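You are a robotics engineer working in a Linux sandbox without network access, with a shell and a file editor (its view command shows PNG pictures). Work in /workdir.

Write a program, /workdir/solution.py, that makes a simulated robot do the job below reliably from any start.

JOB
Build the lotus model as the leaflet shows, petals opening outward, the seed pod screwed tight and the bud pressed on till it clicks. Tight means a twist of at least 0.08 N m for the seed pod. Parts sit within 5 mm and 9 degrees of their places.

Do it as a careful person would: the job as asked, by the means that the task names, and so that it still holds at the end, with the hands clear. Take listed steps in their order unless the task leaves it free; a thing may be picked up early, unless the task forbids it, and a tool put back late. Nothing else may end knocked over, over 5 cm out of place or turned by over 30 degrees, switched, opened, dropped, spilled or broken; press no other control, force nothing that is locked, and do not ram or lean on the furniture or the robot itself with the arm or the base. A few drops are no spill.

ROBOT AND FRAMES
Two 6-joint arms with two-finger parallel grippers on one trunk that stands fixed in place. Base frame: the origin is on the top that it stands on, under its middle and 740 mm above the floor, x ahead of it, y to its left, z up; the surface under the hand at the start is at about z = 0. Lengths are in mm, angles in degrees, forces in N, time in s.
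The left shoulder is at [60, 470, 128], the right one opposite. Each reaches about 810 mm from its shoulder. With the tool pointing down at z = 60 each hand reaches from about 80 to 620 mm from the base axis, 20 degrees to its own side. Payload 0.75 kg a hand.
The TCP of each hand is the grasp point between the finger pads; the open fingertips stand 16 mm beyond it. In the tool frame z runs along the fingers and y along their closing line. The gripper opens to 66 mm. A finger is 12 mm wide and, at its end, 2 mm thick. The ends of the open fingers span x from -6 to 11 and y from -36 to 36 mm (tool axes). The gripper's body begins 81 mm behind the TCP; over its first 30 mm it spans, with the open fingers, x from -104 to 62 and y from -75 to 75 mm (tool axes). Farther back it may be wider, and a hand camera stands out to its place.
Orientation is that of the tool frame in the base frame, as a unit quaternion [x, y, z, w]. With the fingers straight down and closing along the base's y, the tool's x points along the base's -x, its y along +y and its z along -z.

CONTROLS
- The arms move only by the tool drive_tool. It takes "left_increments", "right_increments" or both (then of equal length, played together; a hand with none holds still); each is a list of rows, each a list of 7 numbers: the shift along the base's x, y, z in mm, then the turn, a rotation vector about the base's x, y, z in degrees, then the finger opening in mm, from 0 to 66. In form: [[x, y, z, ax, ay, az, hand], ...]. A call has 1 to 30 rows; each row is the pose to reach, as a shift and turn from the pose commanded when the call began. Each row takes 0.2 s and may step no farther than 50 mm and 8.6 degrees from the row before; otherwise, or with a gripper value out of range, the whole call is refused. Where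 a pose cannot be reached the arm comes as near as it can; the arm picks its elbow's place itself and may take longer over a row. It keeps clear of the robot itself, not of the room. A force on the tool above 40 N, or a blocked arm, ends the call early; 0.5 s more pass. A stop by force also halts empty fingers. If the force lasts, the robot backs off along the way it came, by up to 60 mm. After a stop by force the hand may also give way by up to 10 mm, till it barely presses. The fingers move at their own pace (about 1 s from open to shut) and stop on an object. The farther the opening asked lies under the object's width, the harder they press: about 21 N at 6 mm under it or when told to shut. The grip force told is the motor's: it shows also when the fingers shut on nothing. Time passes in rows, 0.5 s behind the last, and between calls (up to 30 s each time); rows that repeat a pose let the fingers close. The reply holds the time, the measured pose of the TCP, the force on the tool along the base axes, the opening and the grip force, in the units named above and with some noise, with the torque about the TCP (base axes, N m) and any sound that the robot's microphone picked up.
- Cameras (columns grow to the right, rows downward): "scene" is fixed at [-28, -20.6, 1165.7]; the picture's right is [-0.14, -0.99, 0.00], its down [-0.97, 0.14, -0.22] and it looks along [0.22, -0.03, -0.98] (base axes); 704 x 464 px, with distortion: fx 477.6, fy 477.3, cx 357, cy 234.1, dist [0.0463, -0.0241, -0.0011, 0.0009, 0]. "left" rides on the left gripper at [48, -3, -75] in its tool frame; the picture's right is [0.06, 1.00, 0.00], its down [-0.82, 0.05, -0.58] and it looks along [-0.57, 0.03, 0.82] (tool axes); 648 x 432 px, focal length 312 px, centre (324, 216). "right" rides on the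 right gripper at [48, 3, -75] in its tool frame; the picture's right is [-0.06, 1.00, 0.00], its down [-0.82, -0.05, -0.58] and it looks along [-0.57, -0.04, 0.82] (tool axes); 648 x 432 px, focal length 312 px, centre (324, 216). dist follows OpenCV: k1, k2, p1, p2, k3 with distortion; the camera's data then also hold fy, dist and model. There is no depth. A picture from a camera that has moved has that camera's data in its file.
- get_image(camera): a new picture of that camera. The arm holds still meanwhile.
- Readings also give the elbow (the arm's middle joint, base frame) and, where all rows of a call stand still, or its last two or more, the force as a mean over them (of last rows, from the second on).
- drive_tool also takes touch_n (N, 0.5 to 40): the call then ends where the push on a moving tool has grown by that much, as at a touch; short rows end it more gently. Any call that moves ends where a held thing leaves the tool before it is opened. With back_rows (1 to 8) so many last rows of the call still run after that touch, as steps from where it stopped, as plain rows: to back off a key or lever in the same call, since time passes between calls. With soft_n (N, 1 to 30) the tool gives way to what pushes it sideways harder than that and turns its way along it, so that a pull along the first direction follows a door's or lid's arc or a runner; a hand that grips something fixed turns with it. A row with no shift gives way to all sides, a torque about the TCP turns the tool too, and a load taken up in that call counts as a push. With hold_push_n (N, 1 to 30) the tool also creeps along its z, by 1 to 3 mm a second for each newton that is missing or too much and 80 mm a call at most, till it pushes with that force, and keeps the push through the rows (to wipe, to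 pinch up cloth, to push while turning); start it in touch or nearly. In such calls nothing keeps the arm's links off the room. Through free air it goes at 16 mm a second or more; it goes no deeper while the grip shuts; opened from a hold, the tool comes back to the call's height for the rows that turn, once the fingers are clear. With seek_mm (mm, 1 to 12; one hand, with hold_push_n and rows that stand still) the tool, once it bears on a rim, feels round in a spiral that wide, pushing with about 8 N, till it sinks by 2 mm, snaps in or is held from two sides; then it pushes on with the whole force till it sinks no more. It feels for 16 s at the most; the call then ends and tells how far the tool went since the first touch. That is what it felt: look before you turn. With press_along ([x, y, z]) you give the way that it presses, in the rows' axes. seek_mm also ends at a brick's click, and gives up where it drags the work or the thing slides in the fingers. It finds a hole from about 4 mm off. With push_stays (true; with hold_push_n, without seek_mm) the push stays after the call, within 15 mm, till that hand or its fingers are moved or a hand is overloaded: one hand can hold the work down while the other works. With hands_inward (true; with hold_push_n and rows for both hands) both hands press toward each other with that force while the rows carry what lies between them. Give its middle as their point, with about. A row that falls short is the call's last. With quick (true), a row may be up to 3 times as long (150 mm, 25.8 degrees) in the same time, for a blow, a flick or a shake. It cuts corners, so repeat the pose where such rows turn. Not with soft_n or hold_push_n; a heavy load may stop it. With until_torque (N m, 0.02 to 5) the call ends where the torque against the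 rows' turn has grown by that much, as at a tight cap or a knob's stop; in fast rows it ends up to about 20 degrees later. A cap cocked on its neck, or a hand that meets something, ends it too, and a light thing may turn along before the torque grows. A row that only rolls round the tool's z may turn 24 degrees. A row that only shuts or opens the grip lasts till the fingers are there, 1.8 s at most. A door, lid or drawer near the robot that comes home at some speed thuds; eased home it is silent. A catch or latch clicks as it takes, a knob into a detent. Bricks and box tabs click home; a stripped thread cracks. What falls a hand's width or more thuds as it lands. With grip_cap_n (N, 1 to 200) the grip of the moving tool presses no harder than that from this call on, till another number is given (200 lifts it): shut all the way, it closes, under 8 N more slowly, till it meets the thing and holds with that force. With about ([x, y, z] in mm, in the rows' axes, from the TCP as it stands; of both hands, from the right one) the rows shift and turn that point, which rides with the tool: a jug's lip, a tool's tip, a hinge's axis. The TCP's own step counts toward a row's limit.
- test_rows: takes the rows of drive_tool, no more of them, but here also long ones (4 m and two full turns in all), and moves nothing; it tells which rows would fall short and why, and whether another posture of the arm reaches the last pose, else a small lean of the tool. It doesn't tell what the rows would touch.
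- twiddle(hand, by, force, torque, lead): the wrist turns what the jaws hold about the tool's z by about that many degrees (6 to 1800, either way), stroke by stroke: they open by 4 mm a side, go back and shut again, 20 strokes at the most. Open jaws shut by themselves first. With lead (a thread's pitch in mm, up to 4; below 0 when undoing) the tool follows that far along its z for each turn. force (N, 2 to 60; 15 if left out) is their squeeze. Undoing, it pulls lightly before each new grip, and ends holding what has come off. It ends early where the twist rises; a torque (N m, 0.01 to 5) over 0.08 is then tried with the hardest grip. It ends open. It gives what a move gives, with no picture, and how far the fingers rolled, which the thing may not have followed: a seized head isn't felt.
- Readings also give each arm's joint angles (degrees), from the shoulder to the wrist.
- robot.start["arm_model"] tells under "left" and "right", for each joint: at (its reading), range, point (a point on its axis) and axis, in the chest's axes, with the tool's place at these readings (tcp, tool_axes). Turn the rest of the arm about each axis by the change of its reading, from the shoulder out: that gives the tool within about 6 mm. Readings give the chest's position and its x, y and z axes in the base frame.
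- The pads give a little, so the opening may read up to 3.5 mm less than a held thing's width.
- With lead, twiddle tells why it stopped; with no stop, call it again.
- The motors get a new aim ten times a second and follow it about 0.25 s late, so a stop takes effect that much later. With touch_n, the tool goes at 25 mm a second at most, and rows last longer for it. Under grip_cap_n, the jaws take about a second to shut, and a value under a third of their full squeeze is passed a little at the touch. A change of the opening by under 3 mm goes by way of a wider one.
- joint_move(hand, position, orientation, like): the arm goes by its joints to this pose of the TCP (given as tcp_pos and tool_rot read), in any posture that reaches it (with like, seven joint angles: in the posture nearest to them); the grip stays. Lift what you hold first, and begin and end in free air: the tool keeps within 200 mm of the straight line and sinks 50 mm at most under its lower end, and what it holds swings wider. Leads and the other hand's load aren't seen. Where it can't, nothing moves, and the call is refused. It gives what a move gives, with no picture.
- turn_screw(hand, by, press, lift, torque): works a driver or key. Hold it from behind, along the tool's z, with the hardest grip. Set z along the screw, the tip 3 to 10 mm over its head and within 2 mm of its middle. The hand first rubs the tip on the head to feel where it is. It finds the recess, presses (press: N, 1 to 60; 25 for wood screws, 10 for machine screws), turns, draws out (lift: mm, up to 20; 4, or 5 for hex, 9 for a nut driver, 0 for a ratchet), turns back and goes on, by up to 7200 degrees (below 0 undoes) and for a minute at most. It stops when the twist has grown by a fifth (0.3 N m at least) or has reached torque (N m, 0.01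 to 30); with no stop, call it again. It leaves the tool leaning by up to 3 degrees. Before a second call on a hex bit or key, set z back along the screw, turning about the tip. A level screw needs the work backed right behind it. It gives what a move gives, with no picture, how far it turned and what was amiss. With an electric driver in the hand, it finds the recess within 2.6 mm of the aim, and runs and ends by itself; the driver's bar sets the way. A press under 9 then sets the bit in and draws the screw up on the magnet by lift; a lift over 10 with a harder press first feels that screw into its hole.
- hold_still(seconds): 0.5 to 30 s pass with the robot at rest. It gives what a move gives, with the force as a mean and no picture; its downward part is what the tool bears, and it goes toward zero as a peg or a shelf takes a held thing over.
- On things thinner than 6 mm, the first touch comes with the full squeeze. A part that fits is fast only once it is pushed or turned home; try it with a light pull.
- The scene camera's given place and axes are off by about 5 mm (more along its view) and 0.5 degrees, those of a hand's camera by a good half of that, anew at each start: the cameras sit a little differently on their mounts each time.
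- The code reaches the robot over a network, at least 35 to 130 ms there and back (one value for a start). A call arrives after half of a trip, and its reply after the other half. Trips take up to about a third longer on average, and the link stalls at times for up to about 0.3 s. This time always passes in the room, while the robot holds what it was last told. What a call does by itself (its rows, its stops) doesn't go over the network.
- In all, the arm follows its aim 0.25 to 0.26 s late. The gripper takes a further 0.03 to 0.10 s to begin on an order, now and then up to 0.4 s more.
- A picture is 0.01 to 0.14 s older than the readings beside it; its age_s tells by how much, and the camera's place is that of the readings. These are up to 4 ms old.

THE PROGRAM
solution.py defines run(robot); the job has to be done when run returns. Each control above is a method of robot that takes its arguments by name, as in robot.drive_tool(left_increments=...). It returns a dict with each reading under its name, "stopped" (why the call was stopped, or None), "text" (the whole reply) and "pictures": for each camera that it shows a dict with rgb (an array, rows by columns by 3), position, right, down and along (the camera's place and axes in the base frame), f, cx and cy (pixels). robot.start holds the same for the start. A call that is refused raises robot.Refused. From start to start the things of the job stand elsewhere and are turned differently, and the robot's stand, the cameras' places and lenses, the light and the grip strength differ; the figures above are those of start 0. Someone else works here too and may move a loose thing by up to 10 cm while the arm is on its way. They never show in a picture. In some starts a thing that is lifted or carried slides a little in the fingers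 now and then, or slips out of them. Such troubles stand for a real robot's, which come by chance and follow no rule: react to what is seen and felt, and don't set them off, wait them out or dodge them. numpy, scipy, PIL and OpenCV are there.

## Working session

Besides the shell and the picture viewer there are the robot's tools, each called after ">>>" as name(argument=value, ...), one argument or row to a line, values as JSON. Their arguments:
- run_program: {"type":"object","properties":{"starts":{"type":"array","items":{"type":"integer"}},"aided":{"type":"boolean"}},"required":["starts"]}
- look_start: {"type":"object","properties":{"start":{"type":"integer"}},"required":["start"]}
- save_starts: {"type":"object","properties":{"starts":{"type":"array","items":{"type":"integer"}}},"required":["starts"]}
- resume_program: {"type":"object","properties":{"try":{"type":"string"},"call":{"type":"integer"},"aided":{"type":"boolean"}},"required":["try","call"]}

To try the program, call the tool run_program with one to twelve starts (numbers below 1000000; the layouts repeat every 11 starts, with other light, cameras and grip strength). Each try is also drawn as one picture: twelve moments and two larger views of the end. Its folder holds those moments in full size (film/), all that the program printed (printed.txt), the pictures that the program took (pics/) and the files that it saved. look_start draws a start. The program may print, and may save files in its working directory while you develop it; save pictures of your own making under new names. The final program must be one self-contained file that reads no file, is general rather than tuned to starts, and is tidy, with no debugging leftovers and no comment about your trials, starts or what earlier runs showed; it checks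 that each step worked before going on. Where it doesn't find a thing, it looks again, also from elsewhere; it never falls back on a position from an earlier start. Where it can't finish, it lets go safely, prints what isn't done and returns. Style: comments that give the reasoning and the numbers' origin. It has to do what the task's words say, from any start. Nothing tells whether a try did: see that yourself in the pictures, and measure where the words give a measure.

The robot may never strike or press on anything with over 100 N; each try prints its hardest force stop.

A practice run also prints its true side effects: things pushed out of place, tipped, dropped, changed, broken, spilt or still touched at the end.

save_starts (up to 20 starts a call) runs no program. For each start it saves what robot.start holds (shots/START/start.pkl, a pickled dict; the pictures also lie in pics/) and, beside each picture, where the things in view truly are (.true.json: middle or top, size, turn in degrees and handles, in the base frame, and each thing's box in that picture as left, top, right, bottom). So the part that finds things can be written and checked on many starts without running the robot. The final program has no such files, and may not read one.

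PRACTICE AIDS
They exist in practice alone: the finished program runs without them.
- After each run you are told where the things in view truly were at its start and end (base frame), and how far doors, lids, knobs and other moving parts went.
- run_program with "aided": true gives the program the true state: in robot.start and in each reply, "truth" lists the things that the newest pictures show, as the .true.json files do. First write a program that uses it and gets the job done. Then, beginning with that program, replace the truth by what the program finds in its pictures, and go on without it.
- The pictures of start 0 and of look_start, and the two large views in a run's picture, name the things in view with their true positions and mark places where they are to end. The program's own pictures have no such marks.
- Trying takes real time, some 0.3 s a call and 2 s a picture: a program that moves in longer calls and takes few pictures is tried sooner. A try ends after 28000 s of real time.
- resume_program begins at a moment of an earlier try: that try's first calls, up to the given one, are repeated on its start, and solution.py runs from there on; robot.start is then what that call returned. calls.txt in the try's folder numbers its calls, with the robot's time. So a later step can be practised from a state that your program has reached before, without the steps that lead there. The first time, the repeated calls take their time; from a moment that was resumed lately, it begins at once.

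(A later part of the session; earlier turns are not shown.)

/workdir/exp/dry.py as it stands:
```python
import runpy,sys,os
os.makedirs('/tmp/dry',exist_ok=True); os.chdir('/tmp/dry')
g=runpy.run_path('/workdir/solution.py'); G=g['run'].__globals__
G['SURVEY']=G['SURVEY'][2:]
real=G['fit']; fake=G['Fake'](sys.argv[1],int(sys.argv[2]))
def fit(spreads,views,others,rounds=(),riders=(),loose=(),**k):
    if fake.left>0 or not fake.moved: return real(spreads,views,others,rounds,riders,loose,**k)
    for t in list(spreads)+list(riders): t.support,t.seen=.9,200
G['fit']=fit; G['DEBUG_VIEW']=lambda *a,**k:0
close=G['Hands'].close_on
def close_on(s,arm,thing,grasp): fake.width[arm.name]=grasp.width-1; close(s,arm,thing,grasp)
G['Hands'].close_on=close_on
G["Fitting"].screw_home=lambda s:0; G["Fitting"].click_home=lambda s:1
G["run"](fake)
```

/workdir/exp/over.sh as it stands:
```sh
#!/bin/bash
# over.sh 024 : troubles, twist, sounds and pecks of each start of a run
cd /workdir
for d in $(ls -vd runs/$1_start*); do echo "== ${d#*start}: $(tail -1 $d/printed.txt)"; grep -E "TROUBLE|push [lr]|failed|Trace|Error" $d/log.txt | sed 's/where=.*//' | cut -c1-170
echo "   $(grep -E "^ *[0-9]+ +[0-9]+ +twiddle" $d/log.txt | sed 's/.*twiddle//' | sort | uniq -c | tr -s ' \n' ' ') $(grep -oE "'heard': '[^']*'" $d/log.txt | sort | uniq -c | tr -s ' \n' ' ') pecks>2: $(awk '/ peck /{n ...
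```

View /workdir/v/a.png

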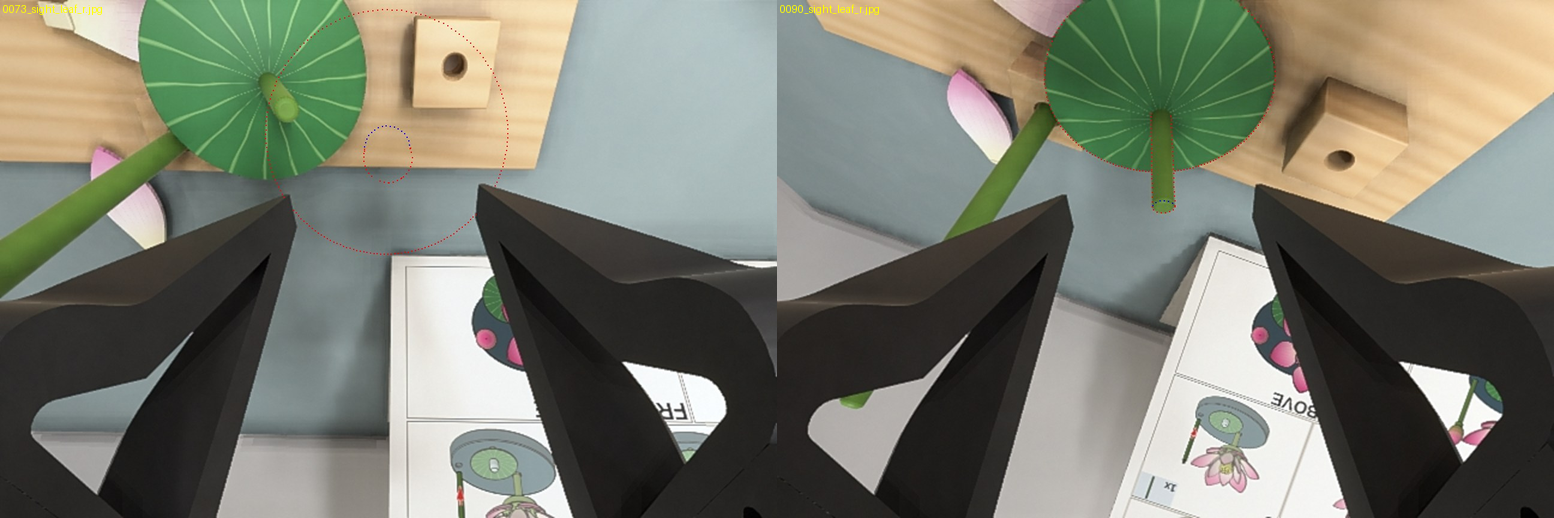

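```bash
cd /workdir; export OMP_NUM_THREADS=1 OPENBLAS_NUM_THREADS=1; python3 build.py exp/full.py; cp solution.py exp/sol027.py; sed -n '/def regrip/,/def run/p' src/80_hands.py; cd exp; timeout 300 python3 dry.py 009_start11 63 2>&1 | tail -3
```

```text
    def regrip(self, height, roll):
        """Opens, rolls the wrist back and takes hold again, lightly and right on the pod's axis; tells its height."""
        arm, thing = self.arm, self.thing
        arm.relax(44, grip_cap_n=200)
        arm.follow([np.r_[arm.joints[:5], roll]], rest=1)
        height = self.watch_pod(height)
        upright = self.carrier.place() @ self.seat @ pose(Z * height)
        goals = (upright @ turned(Z, yaw) @ thing.grasp.tool for yaw in range(360))
        goal = max(goals, key=lambda tool: tool[:3, 0] @ arm.tool[:3, 0])
        with contextlib.suppress(Failed):       # near its full stretch the arm gets only so close
            if norm(twist_between(arm.tool, goal)[:3]) > 10:
                arm.slide(goal, speed=0.1)
            arm.settle(goal, FINGERTIPS, (0.9, 1.5, 1.5), 4)
        arm.relax(0, grip_cap_n=8)
        if abs(arm.opening - thing.grasp.width) > 5:
            raise Lost(thing)
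        return height

    def screw_home(self):
        """Turns the pod down in strokes of the wrist, some eight of 300 degrees, and then tightens it."""
        arm, height, stops = self.arm, self.foot()[2], 0
        for _ in range(16):
            aims = [np.r_[arm.aim[:5], each[5]] for each in arm.paced([np.r_[arm.joints[:5], 150]])]
            stopped = self.link.drive({arm: aims}, free=False, may_stop=True, until_torque=0.06)["stopped"]
            DEBUG('  stroke', _, arm.joints[5], height, arm.opening, arm.tool[2, 3])
            height, stops = max(0, height - 0.7), (stops + 1) * bool(stopped)       # the thread's pitch is 1 mm
            if stopped and (self.watch_pod(height) < 1.5 or stops > 2):
                break
            height = self.regrip(height, -150)
        else:
            raise Failed("it does not come down on its thread")
        CHECKPOINT('snug', self)
        self.tighten()

    def tighten(self):
        """A twiddle that ends for another reason may leave the hand risen, sunk or rolled to its limit."""
        for _ in range(6):
            reply = self.link.call("twiddle", hand=self.arm.name, by=60, force=15, torque=TIGHT, lead=1.0)
            DEBUG('  twiddle', reply['stopped'])
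            self.arm.forget_aim()
            self.arm.grip(44, grip_cap_n=200)
            if "rose to the torque" in str(reply["stopped"]):
                return
            self.regrip(0, -90)
        raise Failed("the twist does not rise")

    def run(self):
Not done: the bud is pressed on but was not heard to click.
```

>>> run_program(
  starts=[122,123,124,125,126,127,128,129,130,131,132],
)

```text
start 122: the program ran to its end; ended at 1789 s after 1038 calls; force stops 0; side effects: none; picture: runs/027_start122/film.png
truly, at the start (base frame, mm): blue pond base middle [315.0, 46.0, 13.0], turned -89.0 degrees; flower stem middle [415.0, 285.0, 66.0], turned -96.0 degrees; large petal middle [357.0, 527.0, 7.0], turned -68.0 degrees; large petal middle [368.0, 402.0, 25.0], turned 37.0 degrees; large petal middle [188.0, 388.0, 3.0], turned -119.0 degrees; large petal middle [552.0, 416.0, 3.0], turned -69.0 degrees; large petal middle [209.0, 496.0, 6.0], turned -29.0 degrees; large petal middle [123.0, 35.0, 3.0], turned -4.0 degrees; small petal middle [464.0, -369.0, 10.0], turned 138.0 degrees; small petal middle [482.0, -39.0, 3.0], turned -34.0 degrees; small petal middle [326.0, -440.0, 3.0], turned -34.0 degrees; small petal middle [477.0, -198.0, 9.0], turned 154.0 degrees; small petal middle [425.0, -138.0, 32.0], turned 157.0 degrees; small petal middle [395.0, -241.0, 18.0], turned -102.0 degrees; yellow stamen ring middle [166.0, -320.0, 12.0], turned 25.0 degrees; bud stalk middle [441.0, -245.0, 84.0], turned -90.0 degrees
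truly, at the end (base frame, mm): blue pond base middle [315.0, 46.0, 13.0], turned -89.0 degrees; flower stem middle [326.0, 77.0, 64.0], turned 151.0 degrees; large petal middle [297.0, 25.0, 117.0], turned -119.0 degrees; large petal middle [295.0, 128.0, 117.0], turned 121.0 degrees; large petal middle [385.0, 78.0, 117.0], turned 1.0 degrees; large petal middle [267.0, 75.0, 117.0], turned -179.0 degrees; large petal middle [355.0, 129.0, 117.0], turned 61.0 degrees; large petal middle [357.0, 26.0, 117.0], turned -59.0 degrees; small petal middle [297.0, 60.0, 124.0], turned -149.0 degrees; small petal middle [355.0, 61.0, 124.0], turned -29.0 degrees; small petal middle [297.0, 93.0, 124.0], turned 151.0 degrees; small petal middle [327.0, 43.0, 124.0], turned -89.0 degrees; small petal middle [325.0, 110.0, 124.0], turned 91.0 degrees; small petal middle [355.0, 94.0, 124.0], turned 31.0 degrees; yellow stamen ring middle [326.0, 76.0, 112.0], turned -54.0 degrees; bud stalk middle [341.0, -32.0, 78.0], turned -74.0 degrees
The lotus is built.

start 123: the program ran to its end; ended at 1780 s after 1027 calls; force stops 0; side effects: none; picture: runs/027_start123/film.png
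truly, at the start (base frame, mm): blue pond base middle [307.0, -27.0, 13.0], turned -90.0 degrees; flower stem middle [183.0, -22.0, 58.0], turned -92.0 degrees; large petal middle [177.0, 359.0, 3.0], turned -17.0 degrees; large petal middle [287.0, 116.0, 11.0], turned -115.0 degrees; large petal middle [124.0, 161.0, 3.0], turned -10.0 degrees; large petal middle [432.0, 385.0, 11.0], turned 118.0 degrees; large petal middle [480.0, 97.0, 3.0], turned 93.0 degrees; large petal middle [164.0, 284.0, 3.0], turned -166.0 degrees; small petal middle [341.0, -516.0, 3.0], turned 82.0 degrees; small petal middle [288.0, -189.0, 11.0], turned -81.0 degrees; small petal middle [206.0, -460.0, 3.0], turned 85.0 degrees; small petal middle [278.0, -494.0, 3.0], turned -4.0 degrees; small petal middle [399.0, -358.0, 11.0], turned 86.0 degrees; small petal middle [492.0, -396.0, 7.0], turned -176.0 degrees; yellow stamen ring middle [98.0, -210.0, 12.0], turned -4.0 degrees; bud stalk middle [441.0, -345.0, 84.0], turned -90.0 degrees
truly, at the end (base frame, mm): blue pond base middle [307.0, -27.0, 13.0], turned -90.0 degrees; flower stem middle [319.0, 3.0, 64.0], turned -90.0 degrees; large petal middle [349.0, 54.0, 117.0], turned 60.0 degrees; large petal middle [349.0, -49.0, 117.0], turned -60.0 degrees; large petal middle [289.0, -48.0, 117.0], turned -120.0 degrees; large petal middle [260.0, 3.0, 117.0], turned 180.0 degrees; large petal middle [290.0, 55.0, 117.0], turned 120.0 degrees; large petal middle [379.0, 2.0, 117.0], turned 0.0 degrees; small petal middle [319.0, 36.0, 124.0], turned 90.0 degrees; small petal middle [348.0, 20.0, 124.0], turned 30.0 degrees; small petal middle [319.0, -30.0, 124.0], turned -90.0 degrees; small petal middle [290.0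, -13.0, 124.0], turned -150.0 degrees; small petal middle [348.0, -14.0, 124.0], turned -30.0 degrees; small petal middle [291.0, 20.0, 124.0], turned 150.0 degrees; yellow stamen ring middle [319.0, 3.0, 112.0], turned -99.0 degrees; bud stalk middle [331.0, -106.0, 78.0], turned -128.0 degrees
The lotus is built.

start 124: the program ran to its end; ended at 1732 s after 1008 calls; force stops 0; side effects: none; picture: runs/027_start124/film.png
truly, at the start (base frame, mm): blue pond base middle [293.0, 44.0, 13.0], turned -87.0 degrees; flower stem middle [461.0, 124.0, 58.0], turned -115.0 degrees; large petal middle [210.0, 390.0, 7.0], turned 26.0 degrees; large petal middle [194.0, 282.0, 3.0], turned -74.0 degrees; large petal middle [366.0, 216.0, 11.0], turned -33.0 degrees; large petal middle [325.0, 556.0, 3.0], turned 107.0 degrees; large petal middle [340.0, 327.0, 18.0], turned 166.0 degrees; large petal middle [456.0, 538.0, 3.0], turned 70.0 degrees; small petal middle [461.0, 12.0, 3.0], turned 143.0 degrees; small petal middle [446.0, -401.0, 3.0], turned -158.0 degrees; small petal middle [249.0, -111.0, 11.0], turned -158.0 degrees; small petal middle [189.0, -247.0, 3.0], turned 78.0 degrees; small petal middle [435.0, -283.0, 11.0], turned -4.0 degrees; small petal middle [493.0, -278.0, 3.0], turned 100.0 degrees; yellow stamen ring middle [472.0, -52.0, 12.0], turned -151.0 degrees; bud stalk middle [441.0, -245.0, 84.0], turned -90.0 degrees
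truly, at the end (base frame, mm): blue pond base middle [293.0, 44.0, 13.0], turned -87.0 degrees; flower stem middle [304.0, 75.0, 64.0], turned 92.0 degrees; large petal middle [272.0, 125.0, 117.0], turned 122.0 degrees; large petal middle [245.0, 72.0, 117.0], turned -178.0 degrees; large petal middle [336.0, 24.0, 117.0], turned -58.0 degrees; large petal middle [332.0, 127.0, 117.0], turned 62.0 degrees; large petal middle [276.0, 22.0, 117.0], turned -118.0 degrees; large petal middle [364.0, 77.0, 117.0], turned 2.0 degrees; small petal middle [305.0, 41.0, 124.0], turned -88.0 degrees; small petal middle [276.0, 56.0, 124.0], turned -148.0 degrees; small petal middle [275.0, 90.0, 124.0], turned 152.0 degrees; small petal middle [303.0, 108.0, 124.0], turned 92.0 degrees; small petal middle [332.0, 93.0, 124.0], turned 32.0 degrees; small petal middle [334.0, 60.0, 124.0], turned -28.0 degrees; yellow stamen ring middle [304.0, 75.0, 112.0], turned -105.0 degrees; bud stalk middle [321.0, -34.0, 78.0], turned -65.0 degrees
The lotus is built.

start 125: the program ran to its end; ended at 1720 s after 1012 calls; force stops 0; side effects: none; picture: runs/027_start125/film.png
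truly, at the start (base frame, mm): blue pond base middle [375.0, 80.0, 13.0], turned 176.0 degrees; flower stem middle [413.0, 233.0, 70.0], turned -90.0 degrees; large petal middle [324.0, 460.0, 11.0], turned 109.0 degrees; large petal middle [166.0, 239.0, 3.0], turned -129.0 degrees; large petal middle [320.0, 222.0, 11.0], turned -56.0 degrees; large petal middle [445.0, 459.0, 11.0], turned 73.0 degrees; large petal middle [165.0, 346.0, 3.0], turned 36.0 degrees; large petal middle [486.0, 308.0, 3.0], turned 65.0 degrees; small petal middle [367.0, -442.0, 3.0], turned 70.0 degrees; small petal middle [226.0, -236.0, 6.0], turned 106.0 degrees; small petal middle [435.0, -202.0, 11.0], turned -38.0 degrees; small petal middle [217.0, -57.0, 3.0], turned 159.0 degrees; small petal middle [220.0, -328.0, 6.0], turned 174.0 degrees; small petal middle [236.0, -131.0, 7.0], turned 58.0 degrees; yellow stamen ring middle [326.0, -201.0, 20.0], turned -126.0 degrees; bud stalk middle [441.0, -245.0, 84.0], turned -90.0 degrees
truly, at the end (base frame, mm): blue pond base middle [374.0, 81.0, 13.0], turned 177.0 degrees; flower stem middle [404.0, 67.0, 64.0], turned 56.0 degrees; large petal middle [355.0, 100.0, 117.0], turned 146.0 degrees; large petal middle [453.0, 33.0, 117.0], turned -34.0 degrees; large petal middle [399.0, 8.0, 117.0], turned -94.0 degrees; large petal middle [350.0, 41.0, 117.0], turned -154.0 degrees; large petal middle [408.0, 126.0, 117.0], turned 86.0 degrees; large petal middle [457.0, 93.0, 117.0], turned 26.0 degrees; small petal middle [423.0, 94.0, 124.0], turned 56.0 degrees; small petal middle [385.0, 40.0, 124.0], turned -124.0 degrees; small petal middle [437.0, 65.0, 124.0], turned -4.0 degrees; small petal middle [418.0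, 37.0, 124.0], turned -64.0 degrees; small petal middle [389.0, 97.0, 124.0], turned 116.0 degrees; small petal middle [371.0, 69.0, 124.0], turned 176.0 degrees; yellow stamen ring middle [404.0, 67.0, 112.0], turned -49.0 degrees; bud stalk middle [294.0, 61.0, 78.0], turned -20.0 degrees
The lotus is built.

start 126: the program ran to its end; ended at 1748 s after 1005 calls; force stops 0; side effects: none; picture: runs/027_start126/film.png
truly, at the start (base frame, mm): blue pond base middle [274.0, 93.0, 13.0], turned 175.0 degrees; flower stem middle [463.0, 104.0, 58.0], turned 78.0 degrees; large petal middle [204.0, 341.0, 3.0], turned -145.0 degrees; large petal middle [200.0, 556.0, 3.0], turned 62.0 degrees; large petal middle [412.0, 233.0, 31.0], turned 151.0 degrees; large petal middle [388.0, 321.0, 21.0], turned 0.0 degrees; large petal middle [489.0, 373.0, 6.0], turned -8.0 degrees; large petal middle [323.0, 590.0, 3.0], turned 33.0 degrees; small petal middle [462.0, -409.0, 3.0], turned -53.0 degrees; small petal middle [217.0, -327.0, 3.0], turned 71.0 degrees; small petal middle [338.0, -406.0, 3.0], turned -5.0 degrees; small petal middle [187.0, -174.0, 3.0], turned 175.0 degrees; small petal middle [312.0, -72.0, 10.0], turned -133.0 degrees; small petal middle [488.0, -325.0, 6.0], turned -25.0 degrees; yellow stamen ring middle [523.0, -211.0, 12.0], turned 122.0 degrees; bud stalk middle [441.0, -245.0, 84.0], turned -90.0 degrees
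truly, at the end (base frame, mm): blue pond base middle [274.0, 93.0, 13.0], turned 175.0 degrees; flower stem middle [302.0, 79.0, 64.0], turned 176.0 degrees; large petal middle [356.0, 105.0, 117.0], turned 26.0 degrees; large petal middle [306.0, 138.0, 117.0], turned 86.0 degrees; large petal middle [299.0, 20.0, 117.0], turned -94.0 degrees; large petal middle [352.0, 46.0, 117.0], turned -34.0 degrees; large petal middle [249.0, 53.0, 117.0], turned -154.0 degrees; large petal middle [253.0, 112.0, 117.0], turned 146.0 degrees; small petal middle [288.0, 109.0, 124.0], turned 116.0 degrees; small petal middle [317.0, 49.0, 124.0], turned -64.0 degrees; small petal middle [336.0, 77.0, 124.0], turned -4.0 degrees; small petal middle [321.0, 107.0, 124.0], turned 56.0 degrees; small petal middle [284.0, 51.0, 124.0], turned -124.0 degrees; small petal middle [269.0, 81.0, 124.0], turned 176.0 degrees; yellow stamen ring middle [302.0, 80.0, 112.0], turned 75.0 degrees; bud stalk middle [193.0, 76.0, 78.0], turned 14.0 degrees
The lotus is built.

start 127: the program ran to its end; ended at 1807 s after 1032 calls; force stops 0; side effects: none; picture: runs/027_start127/film.png
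truly, at the start (base frame, mm): blue pond base middle [328.0, -40.0, 13.0], turned -90.0 degrees; flower stem middle [495.0, 368.0, 58.0], turned -153.0 degrees; large petal middle [187.0, 118.0, 3.0], turned -100.0 degrees; large petal middle [237.0, 455.0, 3.0], turned 179.0 degrees; large petal middle [433.0, 56.0, 3.0], turned -13.0 degrees; large petal middle [126.0, 299.0, 3.0], turned -23.0 degrees; large petal middle [409.0, 431.0, 6.0], turned 98.0 degrees; large petal middle [425.0, 257.0, 11.0], turned 83.0 degrees; small petal middle [448.0, -164.0, 9.0], turned -128.0 degrees; small petal middle [199.0, -77.0, 3.0], turned 148.0 degrees; small petal middle [341.0, -289.0, 11.0], turned -136.0 degrees; small petal middle [204.0, -334.0, 3.0], turned -78.0 degrees; small petal middle [449.0, -457.0, 10.0], turned -163.0 degrees; small petal middle [380.0, -501.0, 7.0], turned 109.0 degrees; yellow stamen ring middle [522.0, -314.0, 12.0], turned -90.0 degrees; bud stalk middle [441.0, -345.0, 84.0], turned -90.0 degrees
truly, at the end (base frame, mm): blue pond base middle [328.0, -40.0, 13.0], turned -90.0 degrees; flower stem middle [340.0, -10.0, 64.0], turned 90.0 degrees; large petal middle [310.0, -62.0, 117.0], turned -120.0 degrees; large petal middle [370.0, 41.0, 117.0], turned 60.0 degrees; large petal middle [370.0, -62.0, 117.0], turned -60.0 degrees; large petal middle [400.0, -11.0, 117.0], turned 0.0 degrees; large petal middle [281.0, -10.0, 117.0], turned 180.0 degrees; large petal middle [311.0, 41.0, 117.0], turned 120.0 degrees; small petal middle [340.0, -43.0, 124.0], turned -90.0 degrees; small petal middle [312.0, 7.0, 124.0], turned 150.0 degrees; small petal middle [369.0, -27.0, 124.0], turned -30.0 degrees; small petal middle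 [311.0, -27.0, 124.0], turned -150.0 degrees; small petal middle [369.0, 6.0, 124.0], turned 30.0 degrees; small petal middle [340.0, 23.0, 124.0], turned 90.0 degrees; yellow stamen ring middle [340.0, -10.0, 112.0], turned -49.0 degrees; bud stalk middle [352.0, -119.0, 78.0], turned -61.0 degrees
The lotus is built.

start 128: the program ran to its end; ended at 1788 s after 1017 calls; force stops 0; side effects: none; picture: runs/027_start128/film.png
truly, at the start (base frame, mm): blue pond base middle [393.0, 66.0, 13.0], turned -3.0 degrees; flower stem middle [413.0, 233.0, 70.0], turned -90.0 degrees; large petal middle [530.0, 561.0, 3.0], turned 119.0 degrees; large petal middle [531.0, 376.0, 3.0], turned 134.0 degrees; large petal middle [337.0, 201.0, 10.0], turned -101.0 degrees; large petal middle [334.0, 601.0, 3.0], turned 75.0 degrees; large petal middle [396.0, 349.0, 18.0], turned 19.0 degrees; large petal middle [200.0, 380.0, 3.0], turned -120.0 degrees; small petal middle [313.0, -240.0, 11.0], turned -88.0 degrees; small petal middle [226.0, 48.0, 3.0], turned 122.0 degrees; small petal middle [498.0, -225.0, 6.0], turned -169.0 degrees; small petal middle [333.0, -166.0, 11.0], turned -179.0 degrees; small petal middle [212.0, -369.0, 6.0], turned 29.0 degrees; small petal middle [198.0, -201.0, 3.0], turned -61.0 degrees; yellow stamen ring middle [231.0, -290.0, 16.0], turned 21.0 degrees; bud stalk middle [441.0, -245.0, 84.0], turned -90.0 degrees
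truly, at the end (base frame, mm): blue pond base middle [393.0, 66.0, 13.0], turned -3.0 degrees; flower stem middle [363.0, 80.0, 64.0], turned -123.0 degrees; large petal middle [313.0, 112.0, 117.0], turned 147.0 degrees; large petal middle [365.0, 139.0, 117.0], turned 87.0 degrees; large petal middle [360.0, 20.0, 117.0], turned -93.0 degrees; large petal middle [413.0, 47.0, 117.0], turned -33.0 degrees; large petal middle [310.0, 53.0, 117.0], turned -153.0 degrees; large petal middle [416.0, 107.0, 117.0], turned 27.0 degrees; small petal middle [378.0, 50.0, 124.0], turned -63.0 degrees; small petal middle [345.0, 52.0, 124.0], turned -123.0 degrees; small petal middle [381.0, 108.0, 124.0], turned 57.0 degrees; small petal middle [330.0, 81.0, 124.0], turned 177.0 degrees; small petal middle [396.0, 78.0, 124.0], turned -3.0 degrees; small petal middle [347.0, 109.0, 124.0], turned 117.0 degrees; yellow stamen ring middle [363.0, 80.0, 112.0], turned -74.0 degrees; bud stalk middle [473.0, 87.0, 78.0], turned -141.0 degrees
The lotus is built.

start 129: the program ran to its end; ended at 1831 s after 1047 calls; force stops 0; side effects: none; picture: runs/027_start129/film.png
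truly, at the start (base frame, mm): blue pond base middle [375.0, 59.0, 13.0], turned -19.0 degrees; flower stem middle [454.0, 504.0, 58.0], turned -89.0 degrees; large petal middle [341.0, 593.0, 3.0], turned -58.0 degrees; large petal middle [300.0, 386.0, 41.0], turned 0.0 degrees; large petal middle [330.0, 277.0, 11.0], turned -85.0 degrees; large petal middle [197.0, 283.0, 3.0], turned -127.0 degrees; large petal middle [459.0, 222.0, 9.0], turned -135.0 degrees; small petal middle [203.0, 68.0, 3.0], turned -23.0 degrees; small petal middle [211.0, -286.0, 3.0], turned -55.0 degrees; small petal middle [402.0, -94.0, 12.0], turned -26.0 degrees; small petal middle [387.0, -396.0, 8.0], turned 72.0 degrees; small petal middle [272.0, -400.0, 3.0], turned -34.0 degrees; small petal middle [393.0, -291.0, 19.0], turned 105.0 degrees; yellow stamen ring middle [593.0, -286.0, 12.0], turned -87.0 degrees; bud stalk middle [441.0, -245.0, 84.0], turned -90.0 degrees; round lotus leaf middle [190.0, -77.0, 33.0], turned -98.0 degrees
truly, at the end (base frame, mm): blue pond base middle [375.0, 59.0, 13.0], turned -19.0 degrees; flower stem middle [351.0, 80.0, 64.0], turned -139.0 degrees; large petal middle [312.0, 125.0, 117.0], turned 130.0 degrees; large petal middle [292.0, 69.0, 117.0], turned -169.0 degrees; large petal middle [331.0, 24.0, 117.0], turned -110.0 degrees; large petal middle [370.0, 137.0, 117.0], turned 70.0 degrees; large petal middle [409.0, 91.0, 117.0], turned 11.0 degrees; large petal middle [389.0, 35.0, 117.0], turned -49.0 degrees; small petal middle [325.0, 59.0, 124.0], turned -139.0 degrees; small petal middle [376.0, 102.0, 124.0], turned 40.0 degrees; small petal middle [382.0, 71.0, 124.0], turned -20.0 degrees; small petal middle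 [319.0, 92.0, 124.0], turned 160.0 degrees; small petal middle [345.0, 113.0, 124.0], turned 101.0 degrees; small petal middle [355.0, 47.0, 124.0], turned -79.0 degrees; yellow stamen ring middle [350.0, 81.0, 112.0], turned -63.0 degrees; bud stalk middle [458.0, 56.0, 78.0], turned -132.0 degrees
The lotus is built.

start 130: the program ran to its end; ended at 1881 s after 1081 calls; force stops 0; side effects: none; picture: runs/027_start130/film.png
truly, at the start (base frame, mm): blue pond base middle [340.0, -36.0, 13.0], turned -91.0 degrees; flower stem middle [512.0, 284.0, 58.0], turned -164.0 degrees; large petal middle [187.0, 214.0, 3.0], turned 82.0 degrees; large petal middle [298.0, 143.0, 11.0], turned -7.0 degrees; large petal middle [232.0, 395.0, 4.0], turned -105.0 degrees; large petal middle [601.0, 328.0, 3.0], turned -84.0 degrees; large petal middle [177.0, 107.0, 3.0], turned 103.0 degrees; large petal middle [418.0, 263.0, 11.0], turned 50.0 degrees; small petal middle [276.0, -237.0, 11.0], turned 144.0 degrees; small petal middle [314.0, -157.0, 21.0], turned 65.0 degrees; small petal middle [425.0, -444.0, 11.0], turned -92.0 degrees; small petal middle [503.0, -346.0, 3.0], turned -5.0 degrees; small petal middle [339.0, -532.0, 3.0], turned 33.0 degrees; small petal middle [222.0, -434.0, 3.0], turned -90.0 degrees; yellow stamen ring middle [567.0, -321.0, 12.0], turned 157.0 degrees; bud stalk middle [441.0, -345.0, 84.0], turned -90.0 degrees
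truly, at the end (base frame, mm): blue pond base middle [328.0, -18.0, 13.0], turned -83.0 degrees; flower stem middle [336.0, 13.0, 64.0], turned 39.0 degrees; large petal middle [314.0, -43.0, 117.0], turned -111.0 degrees; large petal middle [373.0, -34.0, 117.0], turned -51.0 degrees; large petal middle [395.0, 21.0, 117.0], turned 9.0 degrees; large petal middle [358.0, 68.0, 117.0], turned 69.0 degrees; large petal middle [277.0, 4.0, 117.0], turned -171.0 degrees; large petal middle [298.0, 59.0, 117.0], turned 129.0 degrees; small petal middle [362.0, 33.0, 124.0], turned 39.0 degrees; small petal middle [367.0, 0.0, 124.0], turned -21.0 degrees; small petal middle [331.0, 46.0, 124.0], turned 99.0 degrees; small petal middle [305.0, 25.0, 124.0], turned 159.0 degrees; small petal middle [341.0, -20.0, 124.0], turned -81.0 degrees; small petal middle [310.0, -8.0, 124.0], turned -141.0 degrees; yellow stamen ring middle [336.0, 13.0, 112.0], turned 173.0 degrees; bud stalk middle [361.0, -94.0, 78.0], turned -112.0 degrees
The lotus is built.

start 131: the program ran to its end; ended at 1750 s after 1041 calls; force stops 0; side effects: none; picture: runs/027_start131/film.png
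truly, at the start (base frame, mm): blue pond base middle [355.0, 0.0, 13.0], turned -87.0 degrees; flower stem middle [368.0, 186.0, 66.0], turned -172.0 degrees; large petal middle [592.0, 357.0, 3.0], turned 114.0 degrees; large petal middle [299.0, 364.0, 12.0], turned -92.0 degrees; large petal middle [221.0, 47.0, 3.0], turned 99.0 degrees; large petal middle [487.0, 518.0, 3.0], turned 159.0 degrees; large petal middle [471.0, 360.0, 9.0], turned 125.0 degrees; large petal middle [263.0, 154.0, 11.0], turned -122.0 degrees; small petal middle [321.0, -280.0, 13.0], turned 112.0 degrees; small petal middle [183.0, -160.0, 3.0], turned 66.0 degrees; small petal middle [446.0, -465.0, 3.0], turned -85.0 degrees; small petal middle [490.0, -56.0, 3.0], turned 143.0 degrees; small petal middle [295.0, -223.0, 11.0], turned -134.0 degrees; small petal middle [212.0, -227.0, 7.0], turned 2.0 degrees; yellow stamen ring middle [188.0, -327.0, 12.0], turned -77.0 degrees; bud stalk middle [441.0, -295.0, 84.0], turned -90.0 degrees
truly, at the end (base frame, mm): blue pond base middle [355.0, 0.0, 13.0], turned -87.0 degrees; flower stem middle [366.0, 31.0, 64.0], turned -27.0 degrees; large petal middle [333.0, 80.0, 117.0], turned 123.0 degrees; large petal middle [425.0, 34.0, 117.0], turned 3.0 degrees; large petal middle [398.0, -19.0, 117.0], turned -57.0 degrees; large petal middle [393.0, 84.0, 117.0], turned 63.0 degrees; large petal middle [306.0, 27.0, 117.0], turned -177.0 degrees; large petal middle [339.0, -23.0, 117.0], turned -117.0 degrees; small petal middle [394.0, 49.0, 124.0], turned 33.0 degrees; small petal middle [336.0, 46.0, 124.0], turned 153.0 degrees; small petal middle [368.0, -3.0, 124.0], turned -87.0 degrees; small petal middle [395.0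, 15.0, 124.0], turned -27.0 degrees; small petal middle [338.0, 13.0, 124.0], turned -147.0 degrees; small petal middle [364.0, 64.0, 124.0], turned 93.0 degrees; yellow stamen ring middle [366.0, 31.0, 112.0], turned -178.0 degrees; bud stalk middle [384.0, -77.0, 78.0], turned -102.0 degrees
The lotus is built.

start 132: the program ran to its end; ended at 1911 s after 1105 calls; force stops 0; side effects: none; picture: runs/027_start132/film.png
truly, at the start (base frame, mm): blue pond base middle [216.0, -109.0, 13.0], turned 16.0 degrees; flower stem middle [363.0, 83.0, 70.0], turned -90.0 degrees; large petal middle [179.0, 48.0, 7.0], turned 43.0 degrees; large petal middle [496.0, 258.0, 3.0], turned -68.0 degrees; large petal middle [315.0, 163.0, 25.0], turned -19.0 degrees; large petal middle [420.0, 359.0, 3.0], turned 1.0 degrees; large petal middle [55.0, 322.0, 3.0], turned 43.0 degrees; large petal middle [149.0, 143.0, 3.0], turned 65.0 degrees; small petal middle [394.0, -452.0, 10.0], turned -171.0 degrees; small petal middle [450.0, -350.0, 3.0], turned 29.0 degrees; small petal middle [226.0, -535.0, 5.0], turned 142.0 degrees; small petal middle [292.0, -498.0, 19.0], turned -112.0 degrees; small petal middle [282.0, -593.0, 3.0], turned -42.0 degrees; small petal middle [356.0, -573.0, 3.0], turned 142.0 degrees; yellow stamen ring middle [300.0, -332.0, 20.0], turned 25.0 degrees; bud stalk middle [391.0, -395.0, 84.0], turned -90.0 degrees
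truly, at the end (base frame, mm): blue pond base middle [214.0, -118.0, 13.0], turned 22.0 degrees; flower stem middle [181.0, -118.0, 64.0], turned 142.0 degrees; large petal middle [204.0, -173.0, 117.0], turned -68.0 degrees; large petal middle [144.0, -165.0, 117.0], turned -128.0 degrees; large petal middle [240.0, -127.0, 117.0], turned -8.0 degrees; large petal middle [218.0, -72.0, 117.0], turned 52.0 degrees; large petal middle [160.0, -63.0, 117.0], turned 112.0 degrees; large petal middle [123.0, -110.0, 117.0], turned 172.0 degrees; small petal middle [155.0, -98.0, 124.0], turned 142.0 degrees; small petal middle [150.0, -130.0, 124.0], turned -158.0 degrees; small petal middle [208.0, -139.0, 124.0], turned -38.0 degrees; small petal middle [186.0, -85.0, 124.0], turned 82.0 degrees; small petal middle [176.0, -151.0, 124.0], turned -98.0 degrees; small petal middle [212.0, -106.0, 124.0], turned 22.0 degrees; yellow stamen ring middle [182.0, -118.0, 112.0], turned 32.0 degrees; bud stalk middle [279.0, -67.0, 78.0], turned -75.0 degrees
The lotus is built.
```

```bash
cd /workdir; bash exp/over.sh 027
```

```text
== 122: The lotus is built.
  73   159 TROUBLE the leaf is not where it was 
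 795  1399 TROUBLE the fingers did not get round the small petal 
    1 the twist at the wrist rose to the torque asked for   1 'heard': 'snap'  pecks>2:  inspects 2
== 123: The lotus is built.
 334   631 TROUBLE the large petal has shifted in the hand 
 866  1520 TROUBLE the fingers did not get round the small petal 
    1 the twist at the wrist rose to the torque asked for   1 'heard': 'snap'  pecks>2:  inspects 5
== 124: The lotus is built.
    1 the twist at the wrist rose to the torque asked for   1 'heard': 'snap'  pecks>2:  inspects 4
== 125: The lotus is built.
 554   981 TROUBLE the fingers did not get round the large petal 
    1 the twist at the wrist rose to the torque asked for   1 'heard': 'snap'  pecks>2:  inspects 3
== 126: The lotus is built.
    1 the twist at the wrist rose to the torque asked for   1 'heard': 'snap'  pecks>2:  inspects 4
== 127: The lotus is built.
 171   318 TROUBLE the seed pod has shifted in the hand 
 924  1636   fitting failed 
 927  1645 TROUBLE the right arm is at the end of its range 
    1 the twist at the wrist rose to the torque asked for   1 'heard': 'snap'  pecks>2: stalk:3  inspects 2
== 128: The lotus is built.
    1 the twist at the wrist rose to the torque asked for   1 'heard': 'snap'  pecks>2: small:3  inspects 2
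== 129: The lotus is built.
 911  1605 TROUBLE the small petal can't be fitted as it is held 
    1 the twist at the wrist rose to the torque asked for   1 'heard': 'snap'  pecks>2: stalk:5  inspects 2
== 130: The lotus is built.
 651  1186 TROUBLE the small petal is not where it was 
 725  1312 TROUBLE the small petal has shifted in the hand 
    1 the arm has no room for the strokes 1 the twist at the wrist rose to the torque asked for   1 'heard': 'snap'  pecks>2: small:4 stalk:3  inspects 4
== 131: The lotus is built.
    1 the twist at the wrist rose to the torque asked for   1 'heard': 'snap'  pecks>2: stalk:14  inspects 3
== 132: The lotus is built.
 970  1683 TROUBLE the small petal is not where it was 
    1 the twist at the wrist rose to the torque asked for   1 'heard': 'snap'  pecks>2: pod:12  inspects 5
```

```bash
cd /workdir; n=$(grep -n "plan.*" runs/027_start131/log.txt | tail -2 | head -1 | cut -d: -f1); sed -n "$n,\$p" runs/027_start131/log.txt | sed 's/np.float64//g' | cut -c1-190 | head -80
```

```text
 933  1580 plan right [ 441. -293.   83.] round 0 15 0 cost=8.26 brushed=0
 936  1591   sight stalk [(0.89)] moved=[ 1.5 -0.4 -0.6 -0.  -1.2  0.7]
 938  1595   at grasp 0.2 [-0.17 -0.11  0.19 -0.02 -0.17 -0.08]
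 940  1597   gripped round 0 15 0 opening=8.4 width=9.8
 942  1599   sight stalk [(0.88)] moved=[-0.1 -0.5  0.3 -0.8  0.4 -0.7]
 942  1599 next right fit=0.11 relay=inf grasp=None at=None
 943  1601 lookout [ -85.71   15.85  110.02   76.84   42.67 -103.8 ] drag=[0. 0. 0.]
 947  1607   watch 0.29 foot=[-1.46 -0.63 46.28] held=[-1.3  1.5  0.1  0.6  0.5 -0.9] base=[-1.3  1.5  0.1 -0.9] shift=[ 3.7 -1.2 -0.8]
 947  1607   model 0.42 moved=1.21
 947  1607   sight stalk [(0.88)] moved=[ 0.3 -0.4 -0.6 -0.6 -0.3 -2.8]
 947  1607   watch 0.89 0.38 foot=[-1.64 -1.78 46.96] held=[ 0.1  0.  -0.1 -0.2 -0.  -0.6] base=[-0.1  0.5 -0.1  0. ] shift=[ 0.8 -1.5  0.5]
 950  1612   sight stalk [(0.88)] moved=[ 0.4 -0.1 -0.1 -0.7  0.  -3.1]
 950  1612   watch 0.88 0.38 foot=[-0.98  0.58 24.46] held=[ 0.1  0.  -0.2 -0.1 -0.  -0.3] base=[ 0.1  0.  -0.1 -0.1] shift=[ 1.6 -1.3  0.2]
 951  1615   peck 0 [0. 0.] felt=[ 4.13  1.83 20.3 ]
 954  1616   sight stalk [(0.86)] moved=[-0.2  0.1  0.1 -0.2  1.8 -2. ]
 954  1616   watch 0.87 0.39 foot=[-3.58 -1.04 24.19] held=[ 0.1  0.  -0.2 -0.  -0.  -0.2] base=[ 0.1 -0.2 -0.1 -0.2] shift=[ 1.2 -1.2  0.4]
 955  1619   peck 1 [0. 0.] felt=[ 2.45  1.9  20.73]
 957  1623   peck 2 [0. 0.] felt=[ 1.8   0.46 18.77]
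 960  1625   sight stalk [(0.86)] moved=[ 0.2  0.2 -0.1 -0.2  1.8 -1.3]
 960  1625   watch 0.86 0.42 foot=[-5.64  1.18 22.73] held=[ 0.1  0.  -0.1 -0.1  0.  -0.2] base=[-0.   0.1 -0.   0.1] shift=[ 1.4 -1.1  0.5]
 961  1627   peck 3 [0.  1.1] felt=[ 2.72  2.32 20.71]
 963  1631   peck 4 [-0.65 -0.89] felt=[ 1.84 -0.03 20.68]
 966  1633   sight stalk [(0.87)] moved=[-0.4  0.2  0.1 -0.7  0.8 -0.6]
 966  1633   watch 0.87 0.41 foot=[-2.11  3.55 26.53] held=[ 0.   0.  -0.  -0.   0.  -0.1] base=[-0.1  0.3  0.   0.1] shift=[ 0.8 -1.5  0.4]
 967  1635   peck 5 [1.05 0.34] felt=[ 6.87  0.79 20.81]
 969  1638   peck 6 [-1.05  0.34] felt=[ 2.77  0.96 20.2 ]
 972  1640   sight stalk [(0.87)] moved=[-0.2  0.1  0.3 -1.1  2.5 -2.2]
 972  1640   watch 0.88 0.39 foot=[-4.33  0.17 25.46] held=[-0.   0.   0.1 -0.2 -0.  -0.4] base=[-0.   0.1  0.   0.1] shift=[ 0.4 -1.5  0.6]
 973  1644   peck 7 [ 0.65 -0.89] felt=[ 7.26 -0.51 20.25]
 975  1647   peck 8 [0. 0.] felt=[ 3.75  0.75 19.5 ]
 978  1649   sight stalk [(0.9)] moved=[-0.2 -0.4 -0.1 -0.9  4.7 -2.7]
 978  1649   watch 0.89 0.49 foot=[-7.89  3.26 24.92] held=[-0.2 -0.   0.2 -0.4 -0.1 -0.8] base=[-0.2  0.5  0.1 -0.3] shift=[ 1.1 -1.9  0.1]
 979  1653   peck 9 [0. 2.] felt=[ 3.88  1.2  19.92]
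 981  1656   peck 10 [-0.88 -1.8 ] felt=[ 1.05 -1.49 18.3 ]
 985  1659   sight stalk [(0.92)] moved=[-0.5  0.3  0.2 -0.7  0.7 -1.4]
 985  1659   watch 0.92 0.44 foot=[ 0.36  0.67 25.83] held=[-0.  -0.   0.  -0.2 -0.1 -0.3] base=[ 0.3  0.3  0.1 -0.1] shift=[ 0.8 -2.3  0. ]
 986  1662   peck 11 [1.58 1.23] felt=[ 5.39  1.14 19.99]
 988  1665   peck 12 [-1.96 -0.42] felt=[ 0.85 -1.42 19.3 ]
 991  1667   sight stalk [(0.9)] moved=[ 0.2  0.   0.5 -1.4  2.7 -1.7]
 991  1667   watch 0.90 0.43 foot=[-2.27  1.63 24.59] held=[-0.1 -0.   0.2 -0.2 -0.  -0.3] base=[ 0.  -0.   0.1 -0.2] shift=[ 1.5 -2.6 -0.3]
 992  1670   peck 13 [ 1.94 -0.48] felt=[ 2.83 -0.98 14.67]
 994  1670   sight stalk [(0.94)] moved=[-0.7 -0.2 -0.9 -0.1  1.4 -2. ]
 994  1670   watch 0.94 0.40 foot=[-0.72 -1.58 15.81] held=[ 0.  -0.  -0.1 -0.2  0.  -0.3] base=[ 0.3 -0.1 -0.  -0.1] shift=[ 1.5 -2.4 -0.5]
 997  1673   sight stalk [(0.94)] moved=[ 0.3  0.3  0.1 -0.5  1.1 -1.6]
 997  1673   watch 0.94 0.35 foot=[-0.62 -0.85 -0.39] held=[-0.  -0.   0.  -0.2 -0.1 -0.3] base=[ 0.1 -0.4  0.  -0.2] shift=[ 0.6 -2.  -0.3]
1002  1678   watch 0.91 0.36 foot=[ 0.28 -0.6   0.03] held=[-0.4 -0.3  0.   0.6 -0.8  3.6] base=[ 0.1 -0.8 -0.4 -0.7] shift=[ 0.1 -1.3 -0. ]
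1002  1678   sits stalk 0.91 124 [ 0.28 -0.6   0.03] [-0.88 -0.38  3.58]
1002  1678 plan right [190. -42.  30.] round 0 30 0 cost=8.29 brushed=0
1005  1686   sight bud [(0.67)] moved=[ 0.2  0.3 -0.4  0.8 -0.4 -0.6]
1007  1690   at grasp 0.72 [ 0.76 -0.1   0.71 -0.09 -0.22  0.3 ]
1009  1692   gripped round 0 30 0 opening=31.5 width=33.2
1011  1694   sight bud [(0.67), (0.63), (0.63), (0.63), (0.64), (0.64), (0.66), (0.62), (0.64), (0.65), (0.41), (0.29), (0.39), (0.31)] moved=[-0.5 -0.6 -0.8 -1.9 -1.  -1.5]
1011  1694 next right fit=0.03 relay=inf grasp=None at=None
1012  1698 lookout [-40.31  29.28  67.3  -51.58  65.22  84.36] drag=[0. 0. 0.]
1016  1703   watch 0.85 0.19 foot=[ 1.39  0.58 34.25] held=[ 0.2 -1.9 -0.4  1.3  0.7 -3.4] base=[-0.5 -0.4  0.1  0.3] shift=[-0.3 -0.   1. ]
1016  1703   model 0.54 moved=1.04
1016  1703   sight bud [(0.7), (0.66), (0.67), (0.67), (0.66), (0.66), (0.65), (0.66), (0.5), (0.43), (0.33), (0.26), (0.29), (0.19)] moved=[ 0.1  0.1  0.6 -1.6  0.7 -3. ]
1016  1703   watch 0.46 0.43 0.28 foot=[ 1.84  0.58 33.28] held=[ 0.   0.  -0.  -0.1 -0.3 -0.2] base=[ 0.3  0.3  0.1 -0.2] shift=[ 3.2 -1.4  0.7]
1019  1709   sight bud [(0.68), (0.65), (0.65)] moved=[-0.1 -0.2  0.2  0.5  0.4  0.9]
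1019  1709   watch 0.68 0.86 0.47 foot=[ 0.63  0.38 14.31] held=[-0.   0.   0.  -0.3  0.  -0.5] base=[ 0.2  0.5  0.  -0.4] shift=[-0.4 -0.4  1. ]
1020  1711   peck 0 [0. 0.] felt=[ 0.3  -0.23  2.95]
1022  1711   sight bud [(0.69), (0.66), (0.66)] moved=[ 0.3  0.1 -0.3 -0.1  0.  -0.2]
1022  1711   watch 0.69 0.73 0.42 foot=[ 0.05 -0.25  2.79] held=[-0.   0.   0.  -0.1  0.  -0.1] base=[-0.2  0.   0.1 -0.2] shift=[-0.2 -0.5  1.1]
1023  1713   pressing [ 0.57 -0.12  0.92] [0.9, 0.8, 4.4] 
1024  1714    reply drive_tool None {'heard': 'snap'}
1024  1714   pressing [ 0.83 -0.14 -0.23] [-0.4, -1.6, 5.4] snap
1029  1718   watch 0.73 0.65 0.43 foot=[-0.12  0.2  -0.5 ] held=[-0.1  0.4 -0.5 -0.3  0.   1.9] base=[ 0.   0.5  0.2 -0.7] shift=[-0.3 -1.8  0.5]
1029  1718   sits bud 0.73 202 [-0.12  0.2  -0.5 ] [-0.33  0.04  1.95]
1040  1735 inspect base 0.5 0.59
1040  1735   sits leaf 0.73 152 [ 0.51 -0.25 -0.29] [ 1.36 -0.75 -0.37]
1040  1735   sits stem 0.4 97 [-0.74 -0.64 -0.16] [-0.93  1.27  0.21]
1040  1735   sits ring 0.72 162 [ 0.13 -0.64  0.41] [-1.34 -0.51  0.4 ]
1040  1735   sits pod 0.77 219 [0.29 0.09 0.37] [-0.2  -0.2   0.34]
1040  1735   sits large 0.84 126 [-0.41 -0.59  0.3 ] [-0.54  3.22  0.15]
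1040  1735   sits large 0.8 84 [-0.31 -0.68 -0.42] [-0.24  4.11  0.05]
1040  1735   sits large 0.88 203 [-0.31  0.01  0.71] [-0.11  3.18 -0.26]
1040  1735   sits large 0.81 118 [-0.6   0.18 -0.6 ] [-0.48  4.21 -0.55]
1040  1735   sits large 0.85 164 [-0.77  0.57 -0.02] [ 0.95  4.42 -0.32]
1040  1735   sits large 0.85 210 [-0.5   0.39  0.32] [ 0.83  3.55 -0.25]
1040  1735   sits small 0.82 113 [-0.58 -0.12  0.66] [-0.11  4.44 -0.94]
```

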